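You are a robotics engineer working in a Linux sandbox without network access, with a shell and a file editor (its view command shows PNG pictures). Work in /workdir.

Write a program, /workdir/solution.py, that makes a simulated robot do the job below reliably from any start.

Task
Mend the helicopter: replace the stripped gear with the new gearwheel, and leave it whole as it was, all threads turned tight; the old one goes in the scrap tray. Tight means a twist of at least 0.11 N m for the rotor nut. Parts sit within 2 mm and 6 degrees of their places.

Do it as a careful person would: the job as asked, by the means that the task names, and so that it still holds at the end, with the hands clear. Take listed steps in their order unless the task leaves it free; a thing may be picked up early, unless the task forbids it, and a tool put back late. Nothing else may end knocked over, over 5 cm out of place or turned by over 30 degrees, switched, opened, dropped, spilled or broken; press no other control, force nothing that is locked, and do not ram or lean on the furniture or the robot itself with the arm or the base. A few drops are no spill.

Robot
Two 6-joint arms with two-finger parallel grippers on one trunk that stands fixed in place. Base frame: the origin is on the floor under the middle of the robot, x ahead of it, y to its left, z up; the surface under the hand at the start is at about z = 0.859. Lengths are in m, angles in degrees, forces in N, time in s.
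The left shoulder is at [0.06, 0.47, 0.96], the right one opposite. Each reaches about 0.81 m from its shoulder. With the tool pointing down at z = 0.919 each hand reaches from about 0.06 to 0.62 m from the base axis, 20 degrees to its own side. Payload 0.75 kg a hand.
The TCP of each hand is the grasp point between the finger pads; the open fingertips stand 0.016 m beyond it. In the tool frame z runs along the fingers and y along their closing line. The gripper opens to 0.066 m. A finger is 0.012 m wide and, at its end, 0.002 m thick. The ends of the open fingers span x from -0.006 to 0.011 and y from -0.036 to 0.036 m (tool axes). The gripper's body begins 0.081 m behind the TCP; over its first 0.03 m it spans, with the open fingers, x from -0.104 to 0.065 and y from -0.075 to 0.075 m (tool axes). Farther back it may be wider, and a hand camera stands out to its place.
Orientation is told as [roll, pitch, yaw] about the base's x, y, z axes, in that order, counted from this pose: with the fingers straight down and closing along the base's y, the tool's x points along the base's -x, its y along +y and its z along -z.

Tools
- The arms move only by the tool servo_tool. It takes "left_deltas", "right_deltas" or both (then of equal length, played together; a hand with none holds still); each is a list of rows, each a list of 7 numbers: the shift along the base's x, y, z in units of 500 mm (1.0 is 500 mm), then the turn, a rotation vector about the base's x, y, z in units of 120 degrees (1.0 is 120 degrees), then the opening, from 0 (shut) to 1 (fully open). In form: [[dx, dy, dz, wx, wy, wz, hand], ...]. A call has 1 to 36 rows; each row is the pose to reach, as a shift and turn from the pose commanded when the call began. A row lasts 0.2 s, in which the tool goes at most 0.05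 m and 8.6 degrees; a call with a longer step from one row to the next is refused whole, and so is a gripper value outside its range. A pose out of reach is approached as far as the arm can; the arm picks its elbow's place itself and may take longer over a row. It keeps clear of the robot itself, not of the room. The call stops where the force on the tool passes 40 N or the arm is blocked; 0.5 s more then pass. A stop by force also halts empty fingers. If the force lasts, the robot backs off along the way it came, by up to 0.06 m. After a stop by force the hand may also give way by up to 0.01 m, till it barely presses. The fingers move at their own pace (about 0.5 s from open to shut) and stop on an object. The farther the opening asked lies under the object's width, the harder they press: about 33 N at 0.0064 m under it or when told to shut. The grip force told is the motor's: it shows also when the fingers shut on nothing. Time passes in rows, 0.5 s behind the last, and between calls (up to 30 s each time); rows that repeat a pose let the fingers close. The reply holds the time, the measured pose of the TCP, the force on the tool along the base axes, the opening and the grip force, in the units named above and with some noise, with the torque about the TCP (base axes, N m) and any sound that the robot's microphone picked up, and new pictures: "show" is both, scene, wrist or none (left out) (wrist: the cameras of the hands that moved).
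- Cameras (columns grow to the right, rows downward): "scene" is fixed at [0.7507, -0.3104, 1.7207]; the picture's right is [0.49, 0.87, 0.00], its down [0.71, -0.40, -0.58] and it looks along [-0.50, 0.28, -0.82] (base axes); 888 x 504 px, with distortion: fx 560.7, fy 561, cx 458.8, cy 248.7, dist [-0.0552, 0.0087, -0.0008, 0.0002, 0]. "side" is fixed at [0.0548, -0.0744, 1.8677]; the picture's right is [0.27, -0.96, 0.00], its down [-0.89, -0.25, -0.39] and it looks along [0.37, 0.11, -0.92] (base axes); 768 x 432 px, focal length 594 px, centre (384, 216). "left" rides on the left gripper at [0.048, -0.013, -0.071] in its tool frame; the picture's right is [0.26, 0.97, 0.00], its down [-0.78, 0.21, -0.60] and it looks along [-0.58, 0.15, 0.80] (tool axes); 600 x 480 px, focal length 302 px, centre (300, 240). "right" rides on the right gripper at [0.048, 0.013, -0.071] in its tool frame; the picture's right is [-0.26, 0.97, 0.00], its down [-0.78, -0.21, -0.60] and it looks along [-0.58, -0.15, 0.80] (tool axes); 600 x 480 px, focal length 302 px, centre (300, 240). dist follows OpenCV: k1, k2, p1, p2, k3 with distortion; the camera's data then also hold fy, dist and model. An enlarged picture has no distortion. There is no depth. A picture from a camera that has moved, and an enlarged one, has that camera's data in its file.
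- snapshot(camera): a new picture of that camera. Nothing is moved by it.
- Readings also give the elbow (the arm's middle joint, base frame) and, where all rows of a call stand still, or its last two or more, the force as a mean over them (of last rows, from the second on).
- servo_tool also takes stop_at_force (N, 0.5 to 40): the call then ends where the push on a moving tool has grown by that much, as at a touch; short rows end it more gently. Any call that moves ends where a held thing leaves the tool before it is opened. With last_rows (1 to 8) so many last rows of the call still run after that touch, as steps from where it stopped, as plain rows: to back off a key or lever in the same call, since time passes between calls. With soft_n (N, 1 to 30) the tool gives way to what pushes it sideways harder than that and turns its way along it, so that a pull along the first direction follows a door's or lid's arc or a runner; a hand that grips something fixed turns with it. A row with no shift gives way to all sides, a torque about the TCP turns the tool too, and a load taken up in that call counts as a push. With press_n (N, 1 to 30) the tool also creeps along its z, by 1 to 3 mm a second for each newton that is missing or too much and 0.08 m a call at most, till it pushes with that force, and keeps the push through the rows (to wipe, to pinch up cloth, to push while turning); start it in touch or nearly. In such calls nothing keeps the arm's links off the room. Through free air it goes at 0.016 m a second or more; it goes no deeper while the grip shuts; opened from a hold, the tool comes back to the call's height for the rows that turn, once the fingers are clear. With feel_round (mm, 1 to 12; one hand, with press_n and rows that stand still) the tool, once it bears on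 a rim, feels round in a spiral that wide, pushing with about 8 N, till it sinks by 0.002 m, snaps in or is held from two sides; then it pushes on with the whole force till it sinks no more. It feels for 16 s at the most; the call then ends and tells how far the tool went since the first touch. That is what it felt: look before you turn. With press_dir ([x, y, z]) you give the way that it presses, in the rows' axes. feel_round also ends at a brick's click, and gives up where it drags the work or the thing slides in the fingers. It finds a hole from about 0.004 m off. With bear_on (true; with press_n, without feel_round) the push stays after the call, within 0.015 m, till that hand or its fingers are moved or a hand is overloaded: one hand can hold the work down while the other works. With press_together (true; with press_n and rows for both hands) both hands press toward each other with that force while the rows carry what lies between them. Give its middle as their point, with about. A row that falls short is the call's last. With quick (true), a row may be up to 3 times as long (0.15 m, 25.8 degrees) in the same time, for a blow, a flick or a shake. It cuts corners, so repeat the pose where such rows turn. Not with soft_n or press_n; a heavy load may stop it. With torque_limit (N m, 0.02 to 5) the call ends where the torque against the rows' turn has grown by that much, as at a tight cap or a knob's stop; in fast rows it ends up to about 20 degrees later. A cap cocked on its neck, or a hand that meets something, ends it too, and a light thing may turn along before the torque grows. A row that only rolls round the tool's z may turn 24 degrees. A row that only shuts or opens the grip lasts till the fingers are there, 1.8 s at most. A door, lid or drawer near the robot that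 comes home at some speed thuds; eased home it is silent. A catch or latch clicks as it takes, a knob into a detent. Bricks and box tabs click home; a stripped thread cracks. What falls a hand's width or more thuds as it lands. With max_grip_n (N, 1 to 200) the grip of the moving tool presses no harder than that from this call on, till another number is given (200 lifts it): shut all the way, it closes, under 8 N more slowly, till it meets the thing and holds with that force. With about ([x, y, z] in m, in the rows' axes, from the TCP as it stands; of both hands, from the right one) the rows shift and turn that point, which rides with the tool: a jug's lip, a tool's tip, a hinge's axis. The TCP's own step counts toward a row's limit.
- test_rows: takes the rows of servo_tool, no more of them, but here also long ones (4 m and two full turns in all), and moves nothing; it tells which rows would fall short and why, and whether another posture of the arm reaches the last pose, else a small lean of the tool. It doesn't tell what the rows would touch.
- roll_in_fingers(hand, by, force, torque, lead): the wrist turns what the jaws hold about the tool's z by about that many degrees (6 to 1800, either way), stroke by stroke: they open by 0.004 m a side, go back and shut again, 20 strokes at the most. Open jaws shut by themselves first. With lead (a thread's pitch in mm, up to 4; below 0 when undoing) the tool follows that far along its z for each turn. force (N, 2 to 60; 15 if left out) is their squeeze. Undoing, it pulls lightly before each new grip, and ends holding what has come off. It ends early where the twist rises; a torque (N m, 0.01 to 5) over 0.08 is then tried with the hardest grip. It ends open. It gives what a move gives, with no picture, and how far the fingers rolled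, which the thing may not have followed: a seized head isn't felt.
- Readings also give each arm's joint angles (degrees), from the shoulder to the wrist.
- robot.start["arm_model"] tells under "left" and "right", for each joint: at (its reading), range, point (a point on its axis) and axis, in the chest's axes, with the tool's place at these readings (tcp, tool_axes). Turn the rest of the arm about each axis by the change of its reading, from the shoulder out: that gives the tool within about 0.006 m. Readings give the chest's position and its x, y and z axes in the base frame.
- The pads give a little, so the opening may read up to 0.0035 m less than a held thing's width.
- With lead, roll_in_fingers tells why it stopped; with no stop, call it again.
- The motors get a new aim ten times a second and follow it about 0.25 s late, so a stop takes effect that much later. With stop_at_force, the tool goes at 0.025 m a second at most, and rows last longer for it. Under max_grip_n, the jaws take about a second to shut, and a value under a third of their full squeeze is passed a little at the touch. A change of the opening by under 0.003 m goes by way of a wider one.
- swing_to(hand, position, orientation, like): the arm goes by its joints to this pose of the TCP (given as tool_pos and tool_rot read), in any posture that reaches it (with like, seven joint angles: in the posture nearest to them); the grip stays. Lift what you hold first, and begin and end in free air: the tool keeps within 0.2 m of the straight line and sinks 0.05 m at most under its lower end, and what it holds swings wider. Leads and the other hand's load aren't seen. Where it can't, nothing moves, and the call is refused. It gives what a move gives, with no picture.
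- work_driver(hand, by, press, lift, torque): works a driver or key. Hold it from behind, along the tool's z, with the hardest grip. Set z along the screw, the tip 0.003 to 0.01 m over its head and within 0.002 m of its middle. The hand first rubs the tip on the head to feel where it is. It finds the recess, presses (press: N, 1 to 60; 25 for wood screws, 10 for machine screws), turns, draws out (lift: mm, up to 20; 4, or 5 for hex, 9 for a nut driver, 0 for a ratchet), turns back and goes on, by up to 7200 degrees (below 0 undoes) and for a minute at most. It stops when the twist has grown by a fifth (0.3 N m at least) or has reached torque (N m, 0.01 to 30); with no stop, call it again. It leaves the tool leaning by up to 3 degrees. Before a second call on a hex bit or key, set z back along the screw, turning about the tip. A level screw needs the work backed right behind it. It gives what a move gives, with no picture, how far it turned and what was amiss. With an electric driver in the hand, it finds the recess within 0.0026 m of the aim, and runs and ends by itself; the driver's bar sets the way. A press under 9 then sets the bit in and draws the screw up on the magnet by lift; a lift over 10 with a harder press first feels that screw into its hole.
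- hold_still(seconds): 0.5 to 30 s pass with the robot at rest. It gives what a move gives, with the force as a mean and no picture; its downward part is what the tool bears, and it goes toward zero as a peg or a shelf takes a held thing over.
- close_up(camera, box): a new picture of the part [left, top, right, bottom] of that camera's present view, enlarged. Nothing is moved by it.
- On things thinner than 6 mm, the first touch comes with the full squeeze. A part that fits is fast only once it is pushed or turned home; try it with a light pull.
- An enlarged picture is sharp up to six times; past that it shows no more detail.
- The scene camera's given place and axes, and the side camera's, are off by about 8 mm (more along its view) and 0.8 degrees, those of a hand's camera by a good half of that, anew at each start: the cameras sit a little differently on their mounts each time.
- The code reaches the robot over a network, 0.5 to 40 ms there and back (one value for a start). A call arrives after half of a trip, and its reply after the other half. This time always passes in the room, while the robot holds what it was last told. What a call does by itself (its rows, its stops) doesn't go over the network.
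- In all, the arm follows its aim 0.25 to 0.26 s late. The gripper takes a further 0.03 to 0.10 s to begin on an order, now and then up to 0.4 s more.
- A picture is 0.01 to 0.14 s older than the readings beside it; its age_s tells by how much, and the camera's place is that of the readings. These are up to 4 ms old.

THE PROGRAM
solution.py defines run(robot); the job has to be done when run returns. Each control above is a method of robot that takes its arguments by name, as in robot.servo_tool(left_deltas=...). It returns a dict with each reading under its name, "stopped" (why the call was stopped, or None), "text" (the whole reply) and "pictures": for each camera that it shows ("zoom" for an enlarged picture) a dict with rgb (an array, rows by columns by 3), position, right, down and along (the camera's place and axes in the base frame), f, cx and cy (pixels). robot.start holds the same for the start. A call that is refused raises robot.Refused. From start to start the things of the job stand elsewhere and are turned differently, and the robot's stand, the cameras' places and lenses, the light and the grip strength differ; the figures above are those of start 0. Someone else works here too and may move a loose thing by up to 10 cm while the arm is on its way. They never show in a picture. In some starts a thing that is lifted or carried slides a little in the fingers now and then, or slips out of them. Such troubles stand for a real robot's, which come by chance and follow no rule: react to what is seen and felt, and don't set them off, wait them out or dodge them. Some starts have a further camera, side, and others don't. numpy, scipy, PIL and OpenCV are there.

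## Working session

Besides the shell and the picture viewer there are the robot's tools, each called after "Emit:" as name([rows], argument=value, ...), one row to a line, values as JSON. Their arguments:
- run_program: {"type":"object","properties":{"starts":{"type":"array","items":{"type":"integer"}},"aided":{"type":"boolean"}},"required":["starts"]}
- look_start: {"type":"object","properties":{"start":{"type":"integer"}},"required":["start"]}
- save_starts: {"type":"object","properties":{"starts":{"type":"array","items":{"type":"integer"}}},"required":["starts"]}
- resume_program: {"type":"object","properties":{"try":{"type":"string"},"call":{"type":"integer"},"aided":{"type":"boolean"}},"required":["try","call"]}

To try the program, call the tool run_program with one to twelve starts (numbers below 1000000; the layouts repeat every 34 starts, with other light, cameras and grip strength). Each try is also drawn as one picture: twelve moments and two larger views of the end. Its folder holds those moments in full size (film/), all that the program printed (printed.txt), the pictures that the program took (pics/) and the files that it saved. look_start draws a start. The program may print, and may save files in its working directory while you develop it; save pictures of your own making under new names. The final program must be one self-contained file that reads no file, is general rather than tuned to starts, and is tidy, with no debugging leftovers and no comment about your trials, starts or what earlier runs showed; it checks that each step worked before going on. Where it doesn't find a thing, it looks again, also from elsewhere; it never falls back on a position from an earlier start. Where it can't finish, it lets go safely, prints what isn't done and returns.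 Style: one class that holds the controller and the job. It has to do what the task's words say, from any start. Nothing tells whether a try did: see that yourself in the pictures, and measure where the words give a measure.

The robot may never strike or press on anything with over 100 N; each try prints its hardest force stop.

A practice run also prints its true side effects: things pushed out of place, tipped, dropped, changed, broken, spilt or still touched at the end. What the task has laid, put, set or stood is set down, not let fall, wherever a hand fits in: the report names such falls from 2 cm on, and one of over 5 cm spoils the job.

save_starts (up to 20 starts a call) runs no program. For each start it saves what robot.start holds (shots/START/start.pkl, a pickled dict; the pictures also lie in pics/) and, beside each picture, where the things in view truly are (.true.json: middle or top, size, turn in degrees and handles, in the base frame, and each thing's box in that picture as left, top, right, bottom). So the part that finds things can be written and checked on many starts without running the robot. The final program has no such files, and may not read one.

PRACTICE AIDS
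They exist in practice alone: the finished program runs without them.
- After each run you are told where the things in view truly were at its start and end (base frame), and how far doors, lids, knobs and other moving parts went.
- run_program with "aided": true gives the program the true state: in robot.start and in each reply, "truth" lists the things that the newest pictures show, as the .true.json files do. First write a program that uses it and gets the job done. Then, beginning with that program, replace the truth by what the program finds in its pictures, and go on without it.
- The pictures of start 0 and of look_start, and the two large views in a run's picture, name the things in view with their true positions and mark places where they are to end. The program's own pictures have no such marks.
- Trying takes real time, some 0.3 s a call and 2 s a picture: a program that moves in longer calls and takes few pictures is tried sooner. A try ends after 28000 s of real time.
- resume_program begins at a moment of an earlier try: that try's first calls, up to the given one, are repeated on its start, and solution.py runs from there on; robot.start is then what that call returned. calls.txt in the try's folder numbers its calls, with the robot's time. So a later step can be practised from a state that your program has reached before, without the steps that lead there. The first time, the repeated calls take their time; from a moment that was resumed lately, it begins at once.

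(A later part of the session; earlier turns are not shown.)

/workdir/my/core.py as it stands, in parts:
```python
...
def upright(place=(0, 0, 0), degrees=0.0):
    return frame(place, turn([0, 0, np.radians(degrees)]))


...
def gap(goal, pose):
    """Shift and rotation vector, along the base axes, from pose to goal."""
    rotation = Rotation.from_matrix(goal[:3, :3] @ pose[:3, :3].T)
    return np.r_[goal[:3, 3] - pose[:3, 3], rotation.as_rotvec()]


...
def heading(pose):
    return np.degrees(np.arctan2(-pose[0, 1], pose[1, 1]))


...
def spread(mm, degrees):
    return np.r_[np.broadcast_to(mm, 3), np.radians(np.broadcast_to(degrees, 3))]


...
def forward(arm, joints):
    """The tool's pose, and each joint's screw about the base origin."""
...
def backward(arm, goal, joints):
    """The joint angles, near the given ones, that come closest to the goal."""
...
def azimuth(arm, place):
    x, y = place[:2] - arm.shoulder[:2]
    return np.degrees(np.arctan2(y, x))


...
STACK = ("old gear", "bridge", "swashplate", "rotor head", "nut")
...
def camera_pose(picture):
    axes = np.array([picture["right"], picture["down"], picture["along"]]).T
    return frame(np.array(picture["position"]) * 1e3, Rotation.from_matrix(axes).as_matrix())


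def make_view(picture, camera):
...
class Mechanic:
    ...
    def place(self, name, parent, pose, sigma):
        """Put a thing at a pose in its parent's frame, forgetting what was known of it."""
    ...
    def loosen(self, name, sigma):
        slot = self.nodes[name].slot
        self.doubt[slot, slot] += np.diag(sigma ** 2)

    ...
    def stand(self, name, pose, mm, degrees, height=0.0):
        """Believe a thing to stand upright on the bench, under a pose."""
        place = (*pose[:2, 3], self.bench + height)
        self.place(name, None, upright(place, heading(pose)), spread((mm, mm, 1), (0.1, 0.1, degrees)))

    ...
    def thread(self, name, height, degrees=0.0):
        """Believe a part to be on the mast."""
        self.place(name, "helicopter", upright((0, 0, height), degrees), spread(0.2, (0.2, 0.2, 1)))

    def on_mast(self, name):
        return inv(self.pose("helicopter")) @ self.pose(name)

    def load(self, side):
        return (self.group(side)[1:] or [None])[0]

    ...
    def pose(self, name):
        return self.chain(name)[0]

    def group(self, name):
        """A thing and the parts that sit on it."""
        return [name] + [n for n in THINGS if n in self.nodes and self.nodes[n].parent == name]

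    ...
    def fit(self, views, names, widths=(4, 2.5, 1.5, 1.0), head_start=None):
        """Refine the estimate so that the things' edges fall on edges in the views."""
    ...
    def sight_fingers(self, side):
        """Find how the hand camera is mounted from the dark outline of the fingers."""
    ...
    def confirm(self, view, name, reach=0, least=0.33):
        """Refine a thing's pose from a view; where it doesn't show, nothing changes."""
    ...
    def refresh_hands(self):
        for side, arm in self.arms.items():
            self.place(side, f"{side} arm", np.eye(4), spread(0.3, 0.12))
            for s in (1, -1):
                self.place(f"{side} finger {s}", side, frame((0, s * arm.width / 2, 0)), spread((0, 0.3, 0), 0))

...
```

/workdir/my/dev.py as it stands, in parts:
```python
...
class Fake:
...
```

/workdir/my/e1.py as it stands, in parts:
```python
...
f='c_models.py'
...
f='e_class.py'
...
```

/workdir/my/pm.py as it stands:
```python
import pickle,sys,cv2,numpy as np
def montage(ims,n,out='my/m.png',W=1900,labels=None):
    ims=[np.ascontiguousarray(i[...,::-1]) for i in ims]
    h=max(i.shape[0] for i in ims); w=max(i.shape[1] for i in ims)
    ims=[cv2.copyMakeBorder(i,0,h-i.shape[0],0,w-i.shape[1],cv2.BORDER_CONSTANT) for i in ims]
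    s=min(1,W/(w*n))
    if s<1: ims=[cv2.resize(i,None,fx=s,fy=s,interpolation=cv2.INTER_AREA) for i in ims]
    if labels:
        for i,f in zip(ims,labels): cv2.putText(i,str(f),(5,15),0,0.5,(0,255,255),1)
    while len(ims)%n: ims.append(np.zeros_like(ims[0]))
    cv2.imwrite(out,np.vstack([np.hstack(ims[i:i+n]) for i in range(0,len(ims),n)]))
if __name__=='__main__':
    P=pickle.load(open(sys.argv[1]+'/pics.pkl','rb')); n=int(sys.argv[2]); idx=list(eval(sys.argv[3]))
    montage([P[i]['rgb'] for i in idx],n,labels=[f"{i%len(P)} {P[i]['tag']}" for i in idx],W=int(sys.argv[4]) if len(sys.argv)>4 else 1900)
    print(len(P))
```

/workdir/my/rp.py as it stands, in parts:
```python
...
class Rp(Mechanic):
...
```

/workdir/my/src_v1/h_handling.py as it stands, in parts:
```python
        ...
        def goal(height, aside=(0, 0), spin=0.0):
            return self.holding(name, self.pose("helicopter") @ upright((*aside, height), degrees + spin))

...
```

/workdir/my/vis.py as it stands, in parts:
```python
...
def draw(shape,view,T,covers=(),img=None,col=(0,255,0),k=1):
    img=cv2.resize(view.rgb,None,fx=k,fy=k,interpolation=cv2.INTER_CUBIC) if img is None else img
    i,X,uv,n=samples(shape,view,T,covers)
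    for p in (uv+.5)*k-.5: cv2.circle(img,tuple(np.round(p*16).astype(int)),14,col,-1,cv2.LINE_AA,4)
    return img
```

View /workdir/my/m.png

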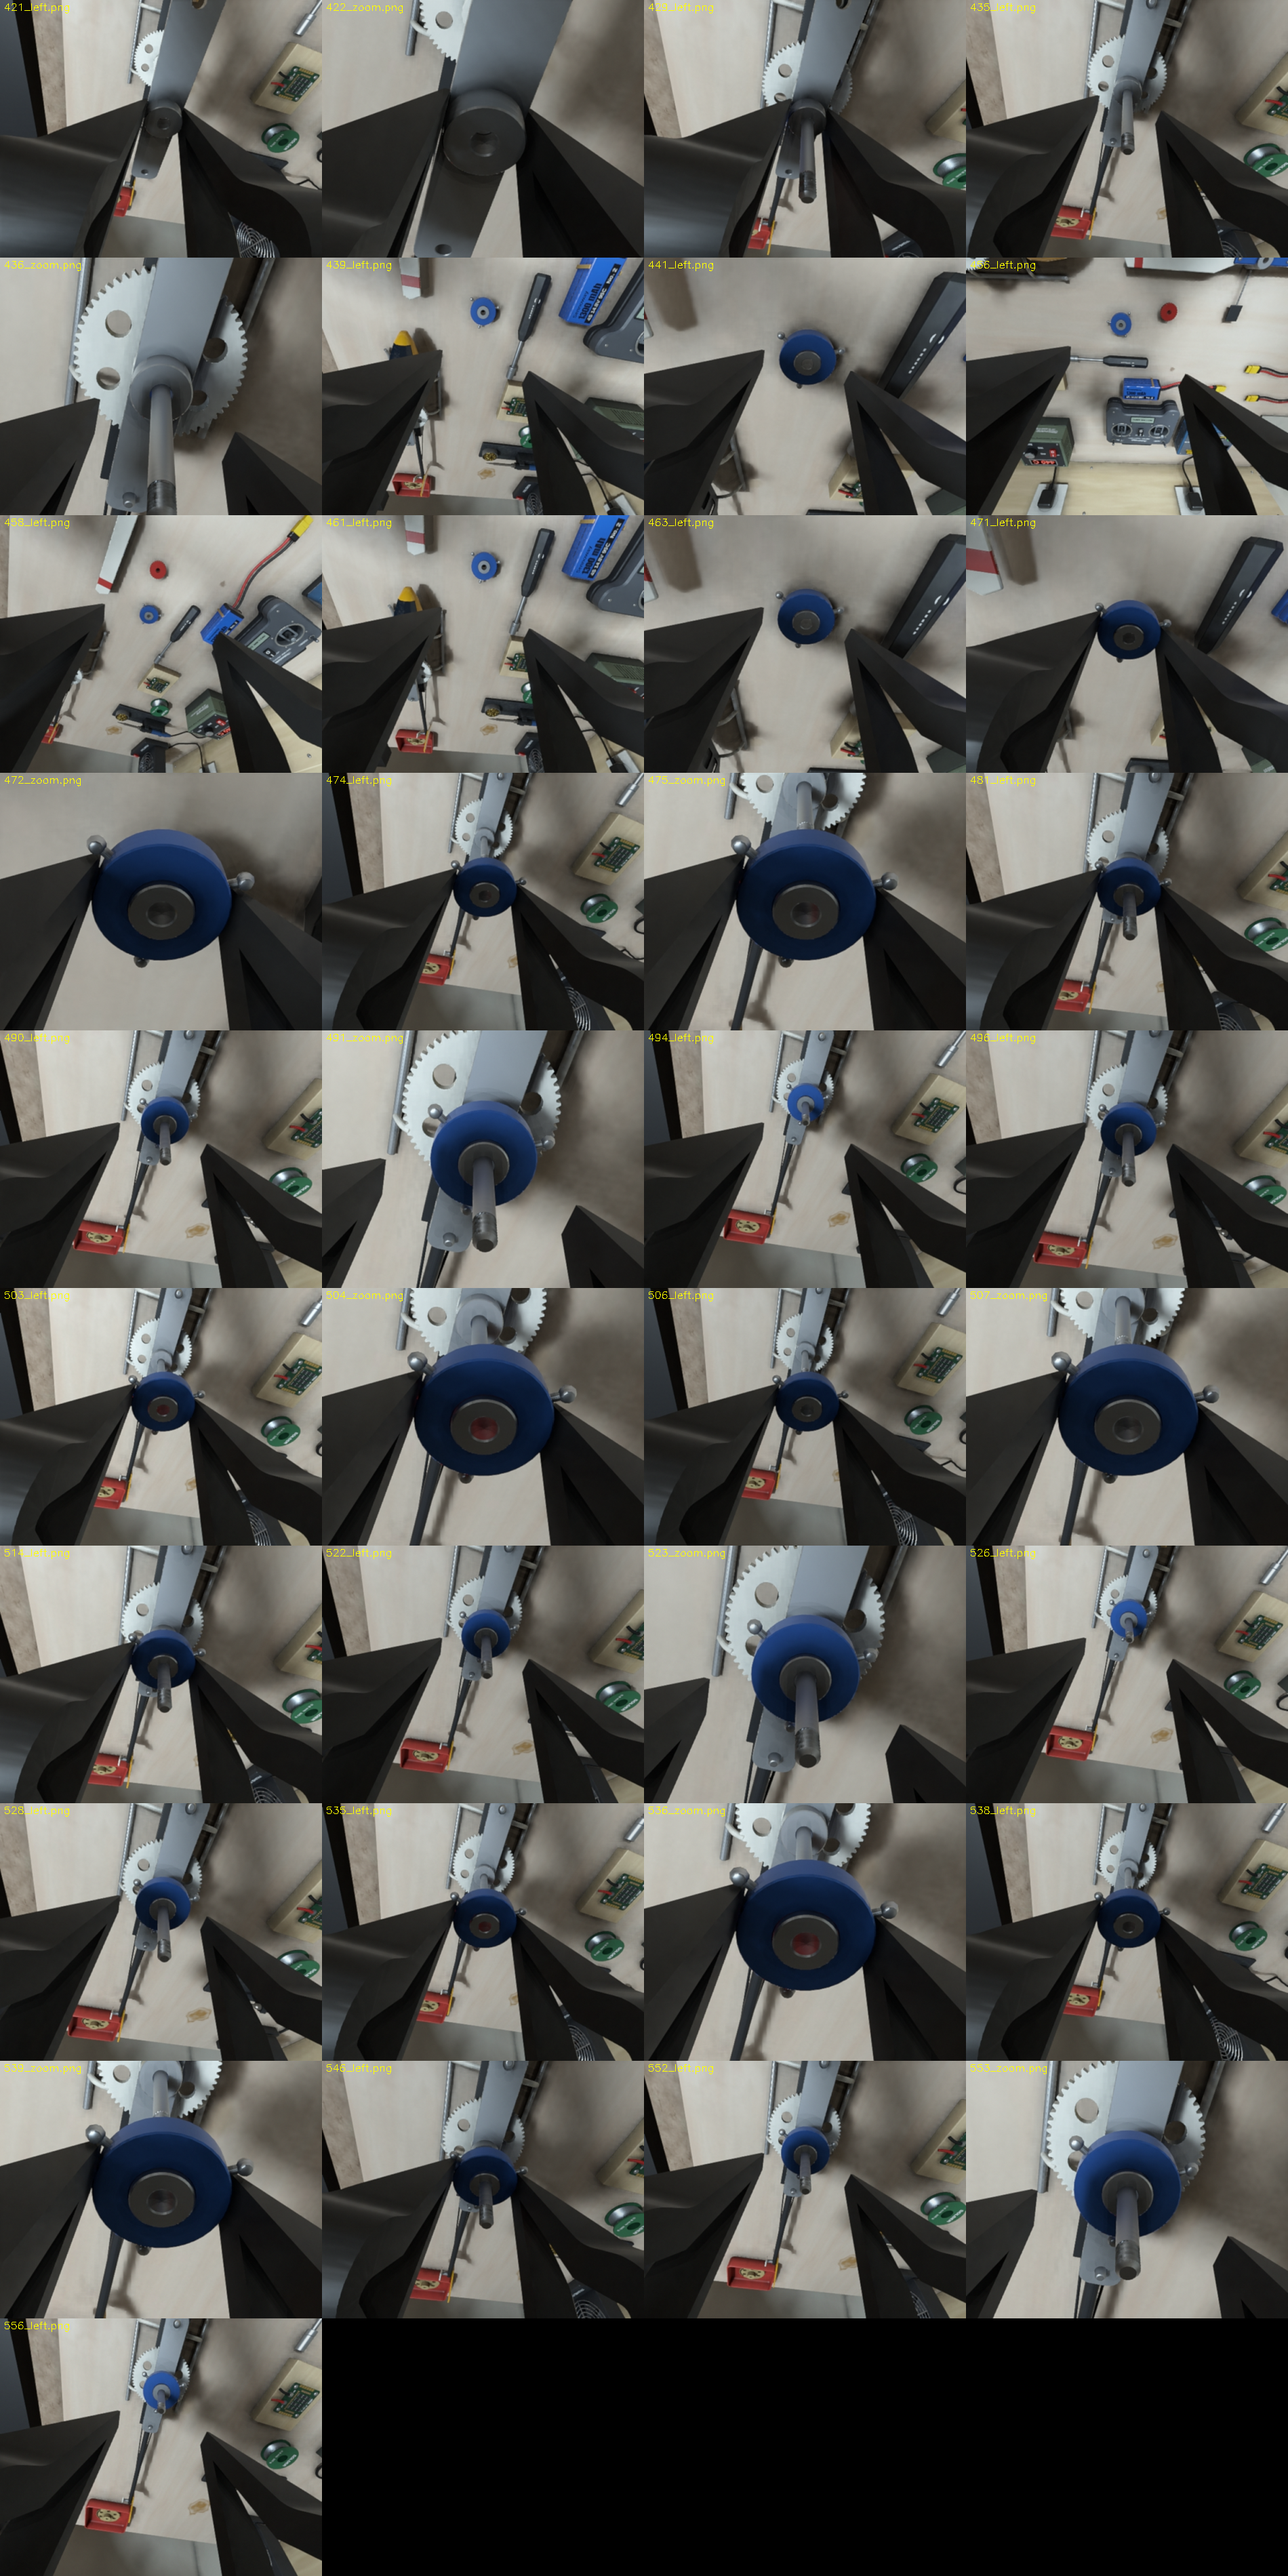

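Emit:
save_starts(starts=[278])

```text
shots/278: start.pkl, pics/000_scene.true.json, pics/000_right.true.json, pics/000_left.true.json, pics/000_side.true.json
```

```bash
cd /workdir; cat runs/045_start278/pics/490_left.json; echo; cat runs/045_start278/pics/491_zoom.json; echo; ls runs/045_start278/pics | grep -v json | head -75 | tr '\n' ' '; cat my/rp.py | head -40; cat runs/045_start278/printed.txt | head -5
```

```text
{"position": [0.3736, 0.2628, 1.075], "right": [0.9505, 0.3097, 0.0245], "down": [0.2145, -0.7112, 0.6695], "along": [0.2247, -0.6311, -0.7425], "f": 301.7, "cx": 300.0, "cy": 240.0, "age_s": 0.036}
{"position": [0.3737, 0.2628, 1.0754], "right": [0.9505, 0.3097, 0.025], "down": [0.214, -0.7107, 0.6701], "along": [0.2254, -0.6316, -0.7419], "f": 663.5, "cx": 285.9, "cy": 389.3, "age_s": 0.02}
000_left.png 000_right.png 000_scene.png 000_side.png 003_scene.png 006_left.png 008_left.png 011_left.png 014_left.png 016_left.png 019_left.png 021_left.png 024_left.png 026_left.png 029_left.png 031_left.png 034_left.png 036_left.png 039_left.png 044_left.png 046_left.png 067_left.png 084_left.png 103_left.png 120_left.png 134_left.png 148_left.png 166_left.png 179_left.png 180_zoom.png 183_left.png 184_zoom.png 189_left.png 195_left.png 198_left.png 201_left.png 209_left.png 210_zoom.png 215_left.png 221_left.png 225_left.png 227_left.png 235_left.png 236_zoom.png 245_left.png 247_left.png 251_left.png 253_left.png 260_left.png 261_zoom.png 265_left.png 270_left.png 273_left.png 276_left.png 283_left.png 284_zoom.png 289_left.png 294_left.png 298_left.png 301_left.png 309_left.png 310_zoom.png 313_left.png 319_left.png 324_right.png 326_right.png 329_right.png 331_right.png 333_right.png 335_right.png 337_right.png 340_right.png 342_right.png 351_right.png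 352_zoom.png import sys,pickle,json,glob; sys.path.insert(0,'/workdir/my')
from dev import *
from pm import montage
class Rp(Mechanic):
    def trials(s,view,name,reach):
        s.scores=[]
        for x in super().trials(view,name,reach): s.scores.append((round(float(x),2),*s.pose(name)[:3,3].round().tolist(),round(tilt(s.pose(name))))); yield x
def open_run(d,like):
    D=pickle.load(open(like+'/dev.pkl','rb')); m=Rp(Fake(D['start'])); m.dir=d; m.bare=D['bare']; return m
def pic(m,f,width=None):
    j=json.load(open(f'{m.dir}/pics/{f}.json')); j['rgb']=np.ascontiguousarray(cv2.imread(f'{m.dir}/pics/{f}.png')[...,::-1]); side=f[4:]
    a=m.arms[side]; goal=camera_pose(j)@inv(a.mount)
    a.joints=backward(a,goal,np.radians([azimuth(a,goal[:3,3]),10,90,0,90,-wrist_roll(a,goal)*0]))
    if width: a.width=width
    m.refresh_hands(); m.loosen(side+' arm',np.full(6,np.radians(.1)))
    return make_view(j,side+' camera')
Trying again: the swashplate slipped out of the fingers.
Trying again: the swashplate slipped out of the fingers.
Trying again: the swashplate does not sit right.
Trying again: the swashplate does not sit right.
Trying again: the swashplate does not sit right.
```

```bash
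cd /workdir/my; cat > r278.py <<'E'
from rp import *
d='/workdir/runs/045_start278'
m=Rp(Fake(pickle.load(open('/workdir/shots/278/start.pkl','rb')))); m.dir=d
def P(n,width=None,zoom=False):
    j=json.load(open(f'{d}/pics/{n:03d}_{"zoom" if zoom else "left"}.json')); j['rgb']=np.ascontiguousarray(cv2.imread(f'{d}/pics/{n:03d}_{"zoom" if zoom else "left"}.png')[...,::-1])
    if not zoom:
        a=m.arms['left']; goal=camera_pose(j)@inv(a.mount); best=None
        for r in (-120,0,120):
            q=backward(a,goal,np.radians([azimuth(a,goal[:3,3]),10,90,0,90,r])); e=norm(gap(goal,forward(a,q)[0])[:3])+abs(q[5])/10+abs(q[3])
            if best is None or e<best[0]: best=(e,q)
        step=norm(gap(goal,forward(a,a.joints)[0])[:3]); a.joints=best[1]
        if width: a.width=width
        m.refresh_hands(); m.loosen('left arm',np.full(6,np.radians(.006)*np.sqrt(step+30)))
    return make_view(j,'left camera')
m.stand('helicopter',upright((398,220,0)),15,3)
for p in STACK: m.thread(p,m.things[p].seat)
v=P(6,66); m.photograph=lambda c:v; print('fingers',m.sight_fingers('left'))
for n in (8,11,14,16): print(n,m.confirm(P(n),'helicopter',140*(n==8)),m.scores)
m.bench=m.pose('helicopter')[2,3]; print(m.bench)
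for p in STACK: m.place(p,None,upright((0,0,0)),spread(1,1))
m.thread('new gear',52,1); m.thread('bridge',70); m.stand('helicopter',upright((391,222,0),2),4,2)
def st(n): 
    p=m.on_mast(n); return f'{n} z {p[2,3]:.2f} h {heading(p):.1f} xy {p[:2,3].round(1)}'
v=P(435,36); print(m.confirm(v,'helicopter'),m.scores); m.fit([P(436,zoom=True)],m.group('helicopter')); print(st('bridge'),st('new gear'),m.pose('helicopter')[:3,3],heading(m.pose('helicopter')))
ims=[]
for n in (490,522,552,586,618,650,681,712,748):
    m.thread('swashplate',84,0); m.loosen('swashplate',spread((0,0,1.5),(0,0,2)))
    v=P(n,49.6); a=m.confirm(v,'helicopter'); s1=st('swashplate'); b=m.confirm(v,'swashplate',least=.2); s2=st('swashplate')
    z=P(n+1,zoom=True); m.fit([z],m.group('helicopter')); print(n,a,b,s1,'|',s2,'|',st('swashplate'),'heli',heading(m.pose('helicopter')).round(1),m.pose('helicopter')[:3,3].round(1))
    ims.append(draw(m,z,m.group('helicopter')))
montage(ims[:6],3,out='/workdir/my/m.png')
E
python3 r278.py
```

```text
fingers 0.7567735
8 True [(0.14, 389.0, 231.0, 868.0, 0), (0.55, 387.0, 221.0, 868.0, 0)]
11 True [(0.49, 387.0, 223.0, 868.0, 0)]
14 True [(0.51, 386.0, 222.0, 868.0, 0)]
16 True [(0.54, 386.0, 223.0, 868.0, 0)]
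868.0513383396022
True [(0.13, 391.0, 222.0, 868.0, 0), (0.48, 385.0, 224.0, 868.0, 0)]
bridge z 70.09 h -0.1 xy [ 0.2 -0.2] new gear z 52.11 h -0.1 xy [-0.2  0.1] [384.75 224.59 868.4 ] 3.428234727332994
490 True True swashplate z 88.43 h 0.6 xy [ 0.2 -0.2] | swashplate z 88.59 h 0.6 xy [ 0.2 -0.2] | swashplate z 88.94 h 0.6 xy [ 0.2 -0.2] heli 3.5 [384.9 223.9 868.3]
522 True True swashplate z 87.85 h 1.3 xy [-0.1 -0.1] | swashplate z 88.09 h 1.3 xy [-0.2 -0.1] | swashplate z 88.42 h 1.5 xy [-0.2 -0.1] heli 2.8 [383.2 224.1 868.3]
552 True True swashplate z 88.58 h 0.1 xy [ 0.1 -0.2] | swashplate z 88.74 h 0.0 xy [ 0.1 -0.3] | swashplate z 88.88 h -0.0 xy [ 0.2 -0.3] heli 2.7 [382.8 223.8 868.3]
586 True True swashplate z 87.81 h 0.8 xy [-0.  -0.1] | swashplate z 88.05 h 0.8 xy [-0.  -0.1] | swashplate z 88.51 h 1.0 xy [-0.1  0. ] heli 2.0 [379.8 223.7 868.3]
618 True True swashplate z 87.89 h -0.4 xy [-0.2 -0.1] | swashplate z 88.16 h -0.5 xy [-0.2 -0.1] | swashplate z 88.59 h -0.3 xy [-0.2 -0.1] heli 1.8 [379.  223.4 868.3]
650 True True swashplate z 88.49 h 1.1 xy [ 0.2 -0.1] | swashplate z 88.69 h 1.1 xy [ 0.2 -0.1] | swashplate z 88.91 h 1.1 xy [ 0.3 -0.2] heli 1.5 [378.2 223.8 868.3]
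681 True True swashplate z 88.22 h -0.3 xy [ 0.2 -0.1] | swashplate z 88.43 h -0.3 xy [ 0.3 -0.1] | swashplate z 88.70 h -0.3 xy [ 0.4 -0.1] heli 1.4 [378.  223.4 868.2]
712 True True swashplate z 88.58 h -0.0 xy [ 0.2 -0.2] | swashplate z 88.79 h -0.0 xy [ 0.2 -0.2] | swashplate z 88.94 h -0.0 xy [ 0.2 -0.2] heli 1.6 [378.6 223.  868.2]
748 True True swashplate z 88.47 h 0.6 xy [ 0.1 -0.2] | swashplate z 88.65 h 0.6 xy [ 0.1 -0.2] | swashplate z 88.98 h 0.6 xy [ 0.2 -0.2] heli 1.4 [378.3 223.3 868.2]
```

```bash
cd /workdir/my; python3 - <<'E'
import cv2,glob
from pm import montage
d='/workdir/runs/045_start278/pics/'
fs=[d+f for f in ['236_zoom.png','245_left.png','253_left.png','260_left.png','261_zoom.png','265_left.png','270_left.png','273_left.png','276_left.png','283_left.png','284_zoom.png','472_zoom.png']]
montage([cv2.imread(f)[...,::-1] for f in fs],4,out='/workdir/my/m.png',labels=[f.split('/')[-1] for f in fs])
E
sed -n 205,262p ../runs/045_start278/calls.txt | tr '\n' ';'
```

```text
205 345.7 s swing_to;206 347.8 s servo_tool;207 349.7 s servo_tool;208 349.8 s snapshot;209 354.9 s servo_tool;210 355.0 s snapshot;211 358.4 s servo_tool;212 362.9 s servo_tool;213 363.0 s snapshot;214 368.7 s servo_tool;215 368.7 s snapshot;216 372.2 s servo_tool;217 373.4 s servo_tool;218 375.9 s servo_tool;219 377.9 s servo_tool;220 379.8 s servo_tool;221 381.2 s servo_tool;222 381.2 s snapshot;223 381.6 s close_up;224 385.2 s servo_tool;225 387.7 s servo_tool;226 387.8 s snapshot;227 391.5 s servo_tool;228 392.7 s servo_tool;229 394.2 s servo_tool;230 396.5 s servo_tool;231 396.6 s snapshot;232 399.7 s servo_tool;233 404.3 s servo_tool;234 404.3 s snapshot;235 408.0 s servo_tool;236 408.1 s snapshot;237 411.5 s servo_tool;238 412.8 s servo_tool;239 414.5 s servo_tool;240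 416.4 s servo_tool;241 420.6 s servo_tool;242 421.9 s servo_tool;243 422.0 s snapshot;244 422.2 s close_up;245 426.8 s servo_tool;246 429.9 s servo_tool;247 432.5 s servo_tool;248 432.5 s snapshot;249 435.9 s servo_tool;250 437.0 s servo_tool;251 438.6 s servo_tool;252 440.9 s servo_tool;253 440.9 s snapshot;254 442.4 s servo_tool;255 447.8 s servo_tool;256 449.5 s servo_tool;257 449.5 s snapshot;258 454.9 s servo_tool;259 455.0 s snapshot;260 458.4 s servo_tool;261 460.6 s servo_tool;262 461.7 s servo_tool;
```

View /workdir/my/m.png

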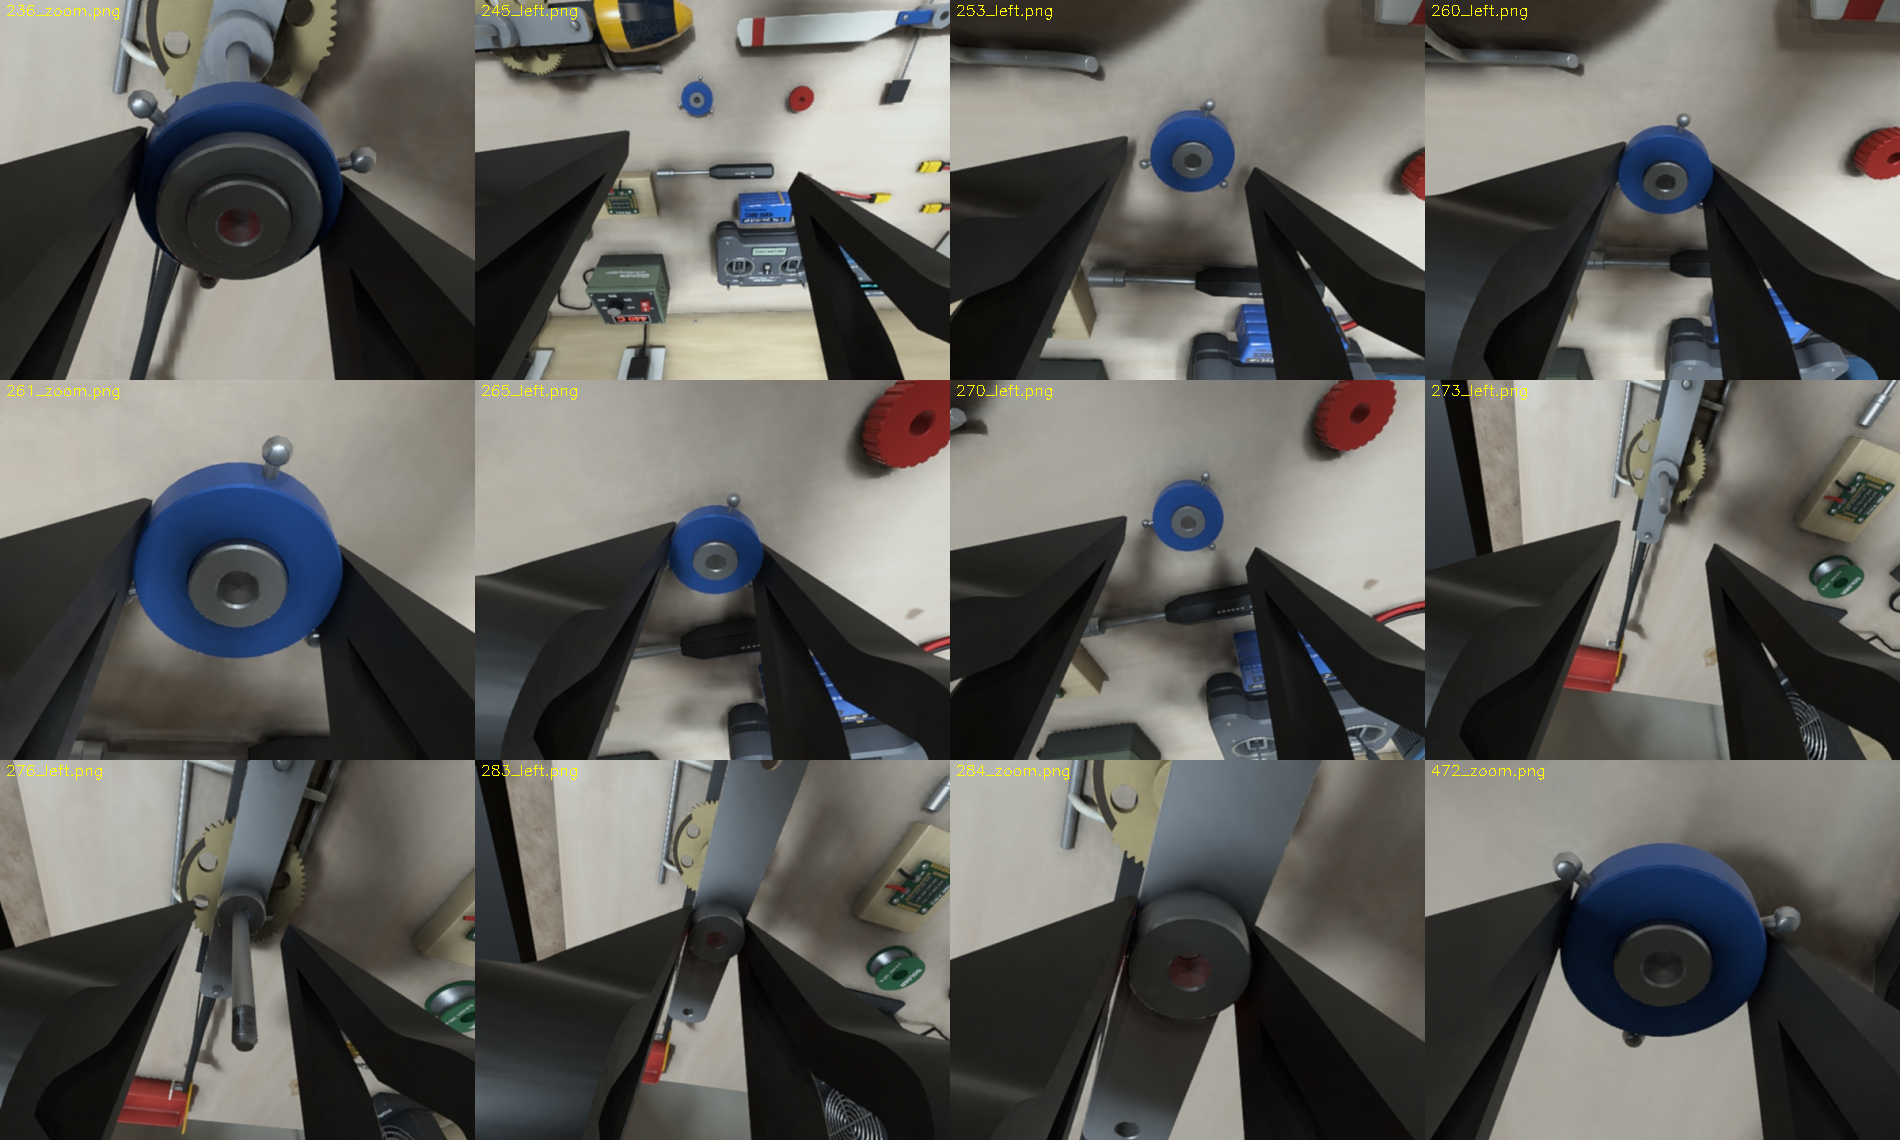

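```bash
cd /workdir/my; cat > ends.py <<'E'
import cv2,glob,sys
from pm import montage
ims=[];labs=[]
for d in sorted(sum((glob.glob('/workdir/runs/%s_start*'%r) for r in sys.argv[1:]),[])):
    f=sorted(glob.glob(d+'/pics/*_zoom.png'),key=lambda f:int(f.split('/')[-1].split('_')[0]))[-1]
    ims.append(cv2.imread(f)[...,::-1]); labs.append(d.split('start')[1])
montage(ims,4,out='/workdir/my/m.png',labels=labs)
E
python3 ends.py 045; cat flip.py; grep -n "NUTS\|quarters\|things\[\"nut\"\]" ../src/*.py | cut -c1-170
```

```text
from dev import *
import core
class Flip(Dev):
    """test harness: turns the nut over on purpose, and shifts the helicopter's home"""
    shift=True
    def flip(s):
        s.have('left','nut')
        if s.things['nut'].quarters: return
        real=core.NUTS; alt=[]
        for q,a in zip((-2,-1,0),real[::-1]):
            t=nut_lying(q,a.middle,a.period,a.grip); t.quarters=q+2; t.square=q==-1; alt.append(t)
        core.NUTS=tuple(alt); s.things['nut']=alt[2]
        try: s.right_nut()
        finally: core.NUTS=real
        t=s.robot.truth[NAMES['nut']]; s.say('FLIPPED',t['centre'],t['tilt'],loud=True)
        s.things['nut']=real[0]; s.stand('nut',s.pose('nut'),2,3)
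        if s.shift: s.home=s.home@upright((8,-8,0),18)
    def lower(s,side,name,*a):
        try: super().lower(side,name,*a)
        finally:
            t=s.robot.truth[NAMES[name]]; s.say('LOWERED',name,s.things[name].quarters if name=='nut' else '',t['centre'],t['yaw'],t['tilt'],loud=name=='nut')
    def steps(s):
        core.UNDER_NUT=('old gear',)+core.UNDER_NUT[1:]
        a=super().steps(); return a[:2]+[('flip',s.flip)]+a[-3:]
../src/c_models.py:116:def nut_lying(quarters, middle, period, grip):
../src/c_models.py:118:    return thing(posed(nut_shape(), tipped(90 * quarters, 8.8, middle)), "red", ring(middle + 3, 4, 8).points, period,
../src/c_models.py:119:                 seat=132, grip=grip, across=25, square=quarters == 1, leans=(0,), quarters=quarters, middle=middle)
../src/c_models.py:122:NUTS = (nut_lying(0, 8.8, 20, 2.5), nut_lying(1, 12.65, 360, 3.3), nut_lying(2, 4.2, 20, 0.8))
../src/c_models.py:138:    "nut": NUTS[0],
../src/e_class.py:134:                [arm.offset.copy() for arm in self.arms.values()], self.doubt.copy(), self.things["nut"])
../src/e_class.py:137:        nodes, offsets, doubt, self.things["nut"] = memory
../src/e_class.py:238:        memory, score, about = self.remember(), self.evidence(view, "nut").sum(), self.things["nut"]
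../src/e_class.py:239:        other = self.things["nut"] = NUTS[2 - about.quarters]
../src/f_finding.py:44:        for about in NUTS[:2] if name == "nut" else [believed]:
../src/h_handling.py:222:        for about in NUTS[self.things["nut"].quarters:0:-1]:
../src/h_handling.py:223:            degrees, after = heading(spot) * (not about.square) - 90, NUTS[about.quarters - 1]
../src/h_handling.py:227:            self.things["nut"], self.nodes["nut"].pose = after, foot @ tipped(90, after.middle, about.middle)
../src/h_handling.py:297:        self.set_jaws("left", self.things["nut"].across + 11)
../src/i_job.py:173:            if self.things["nut"].quarters:
```

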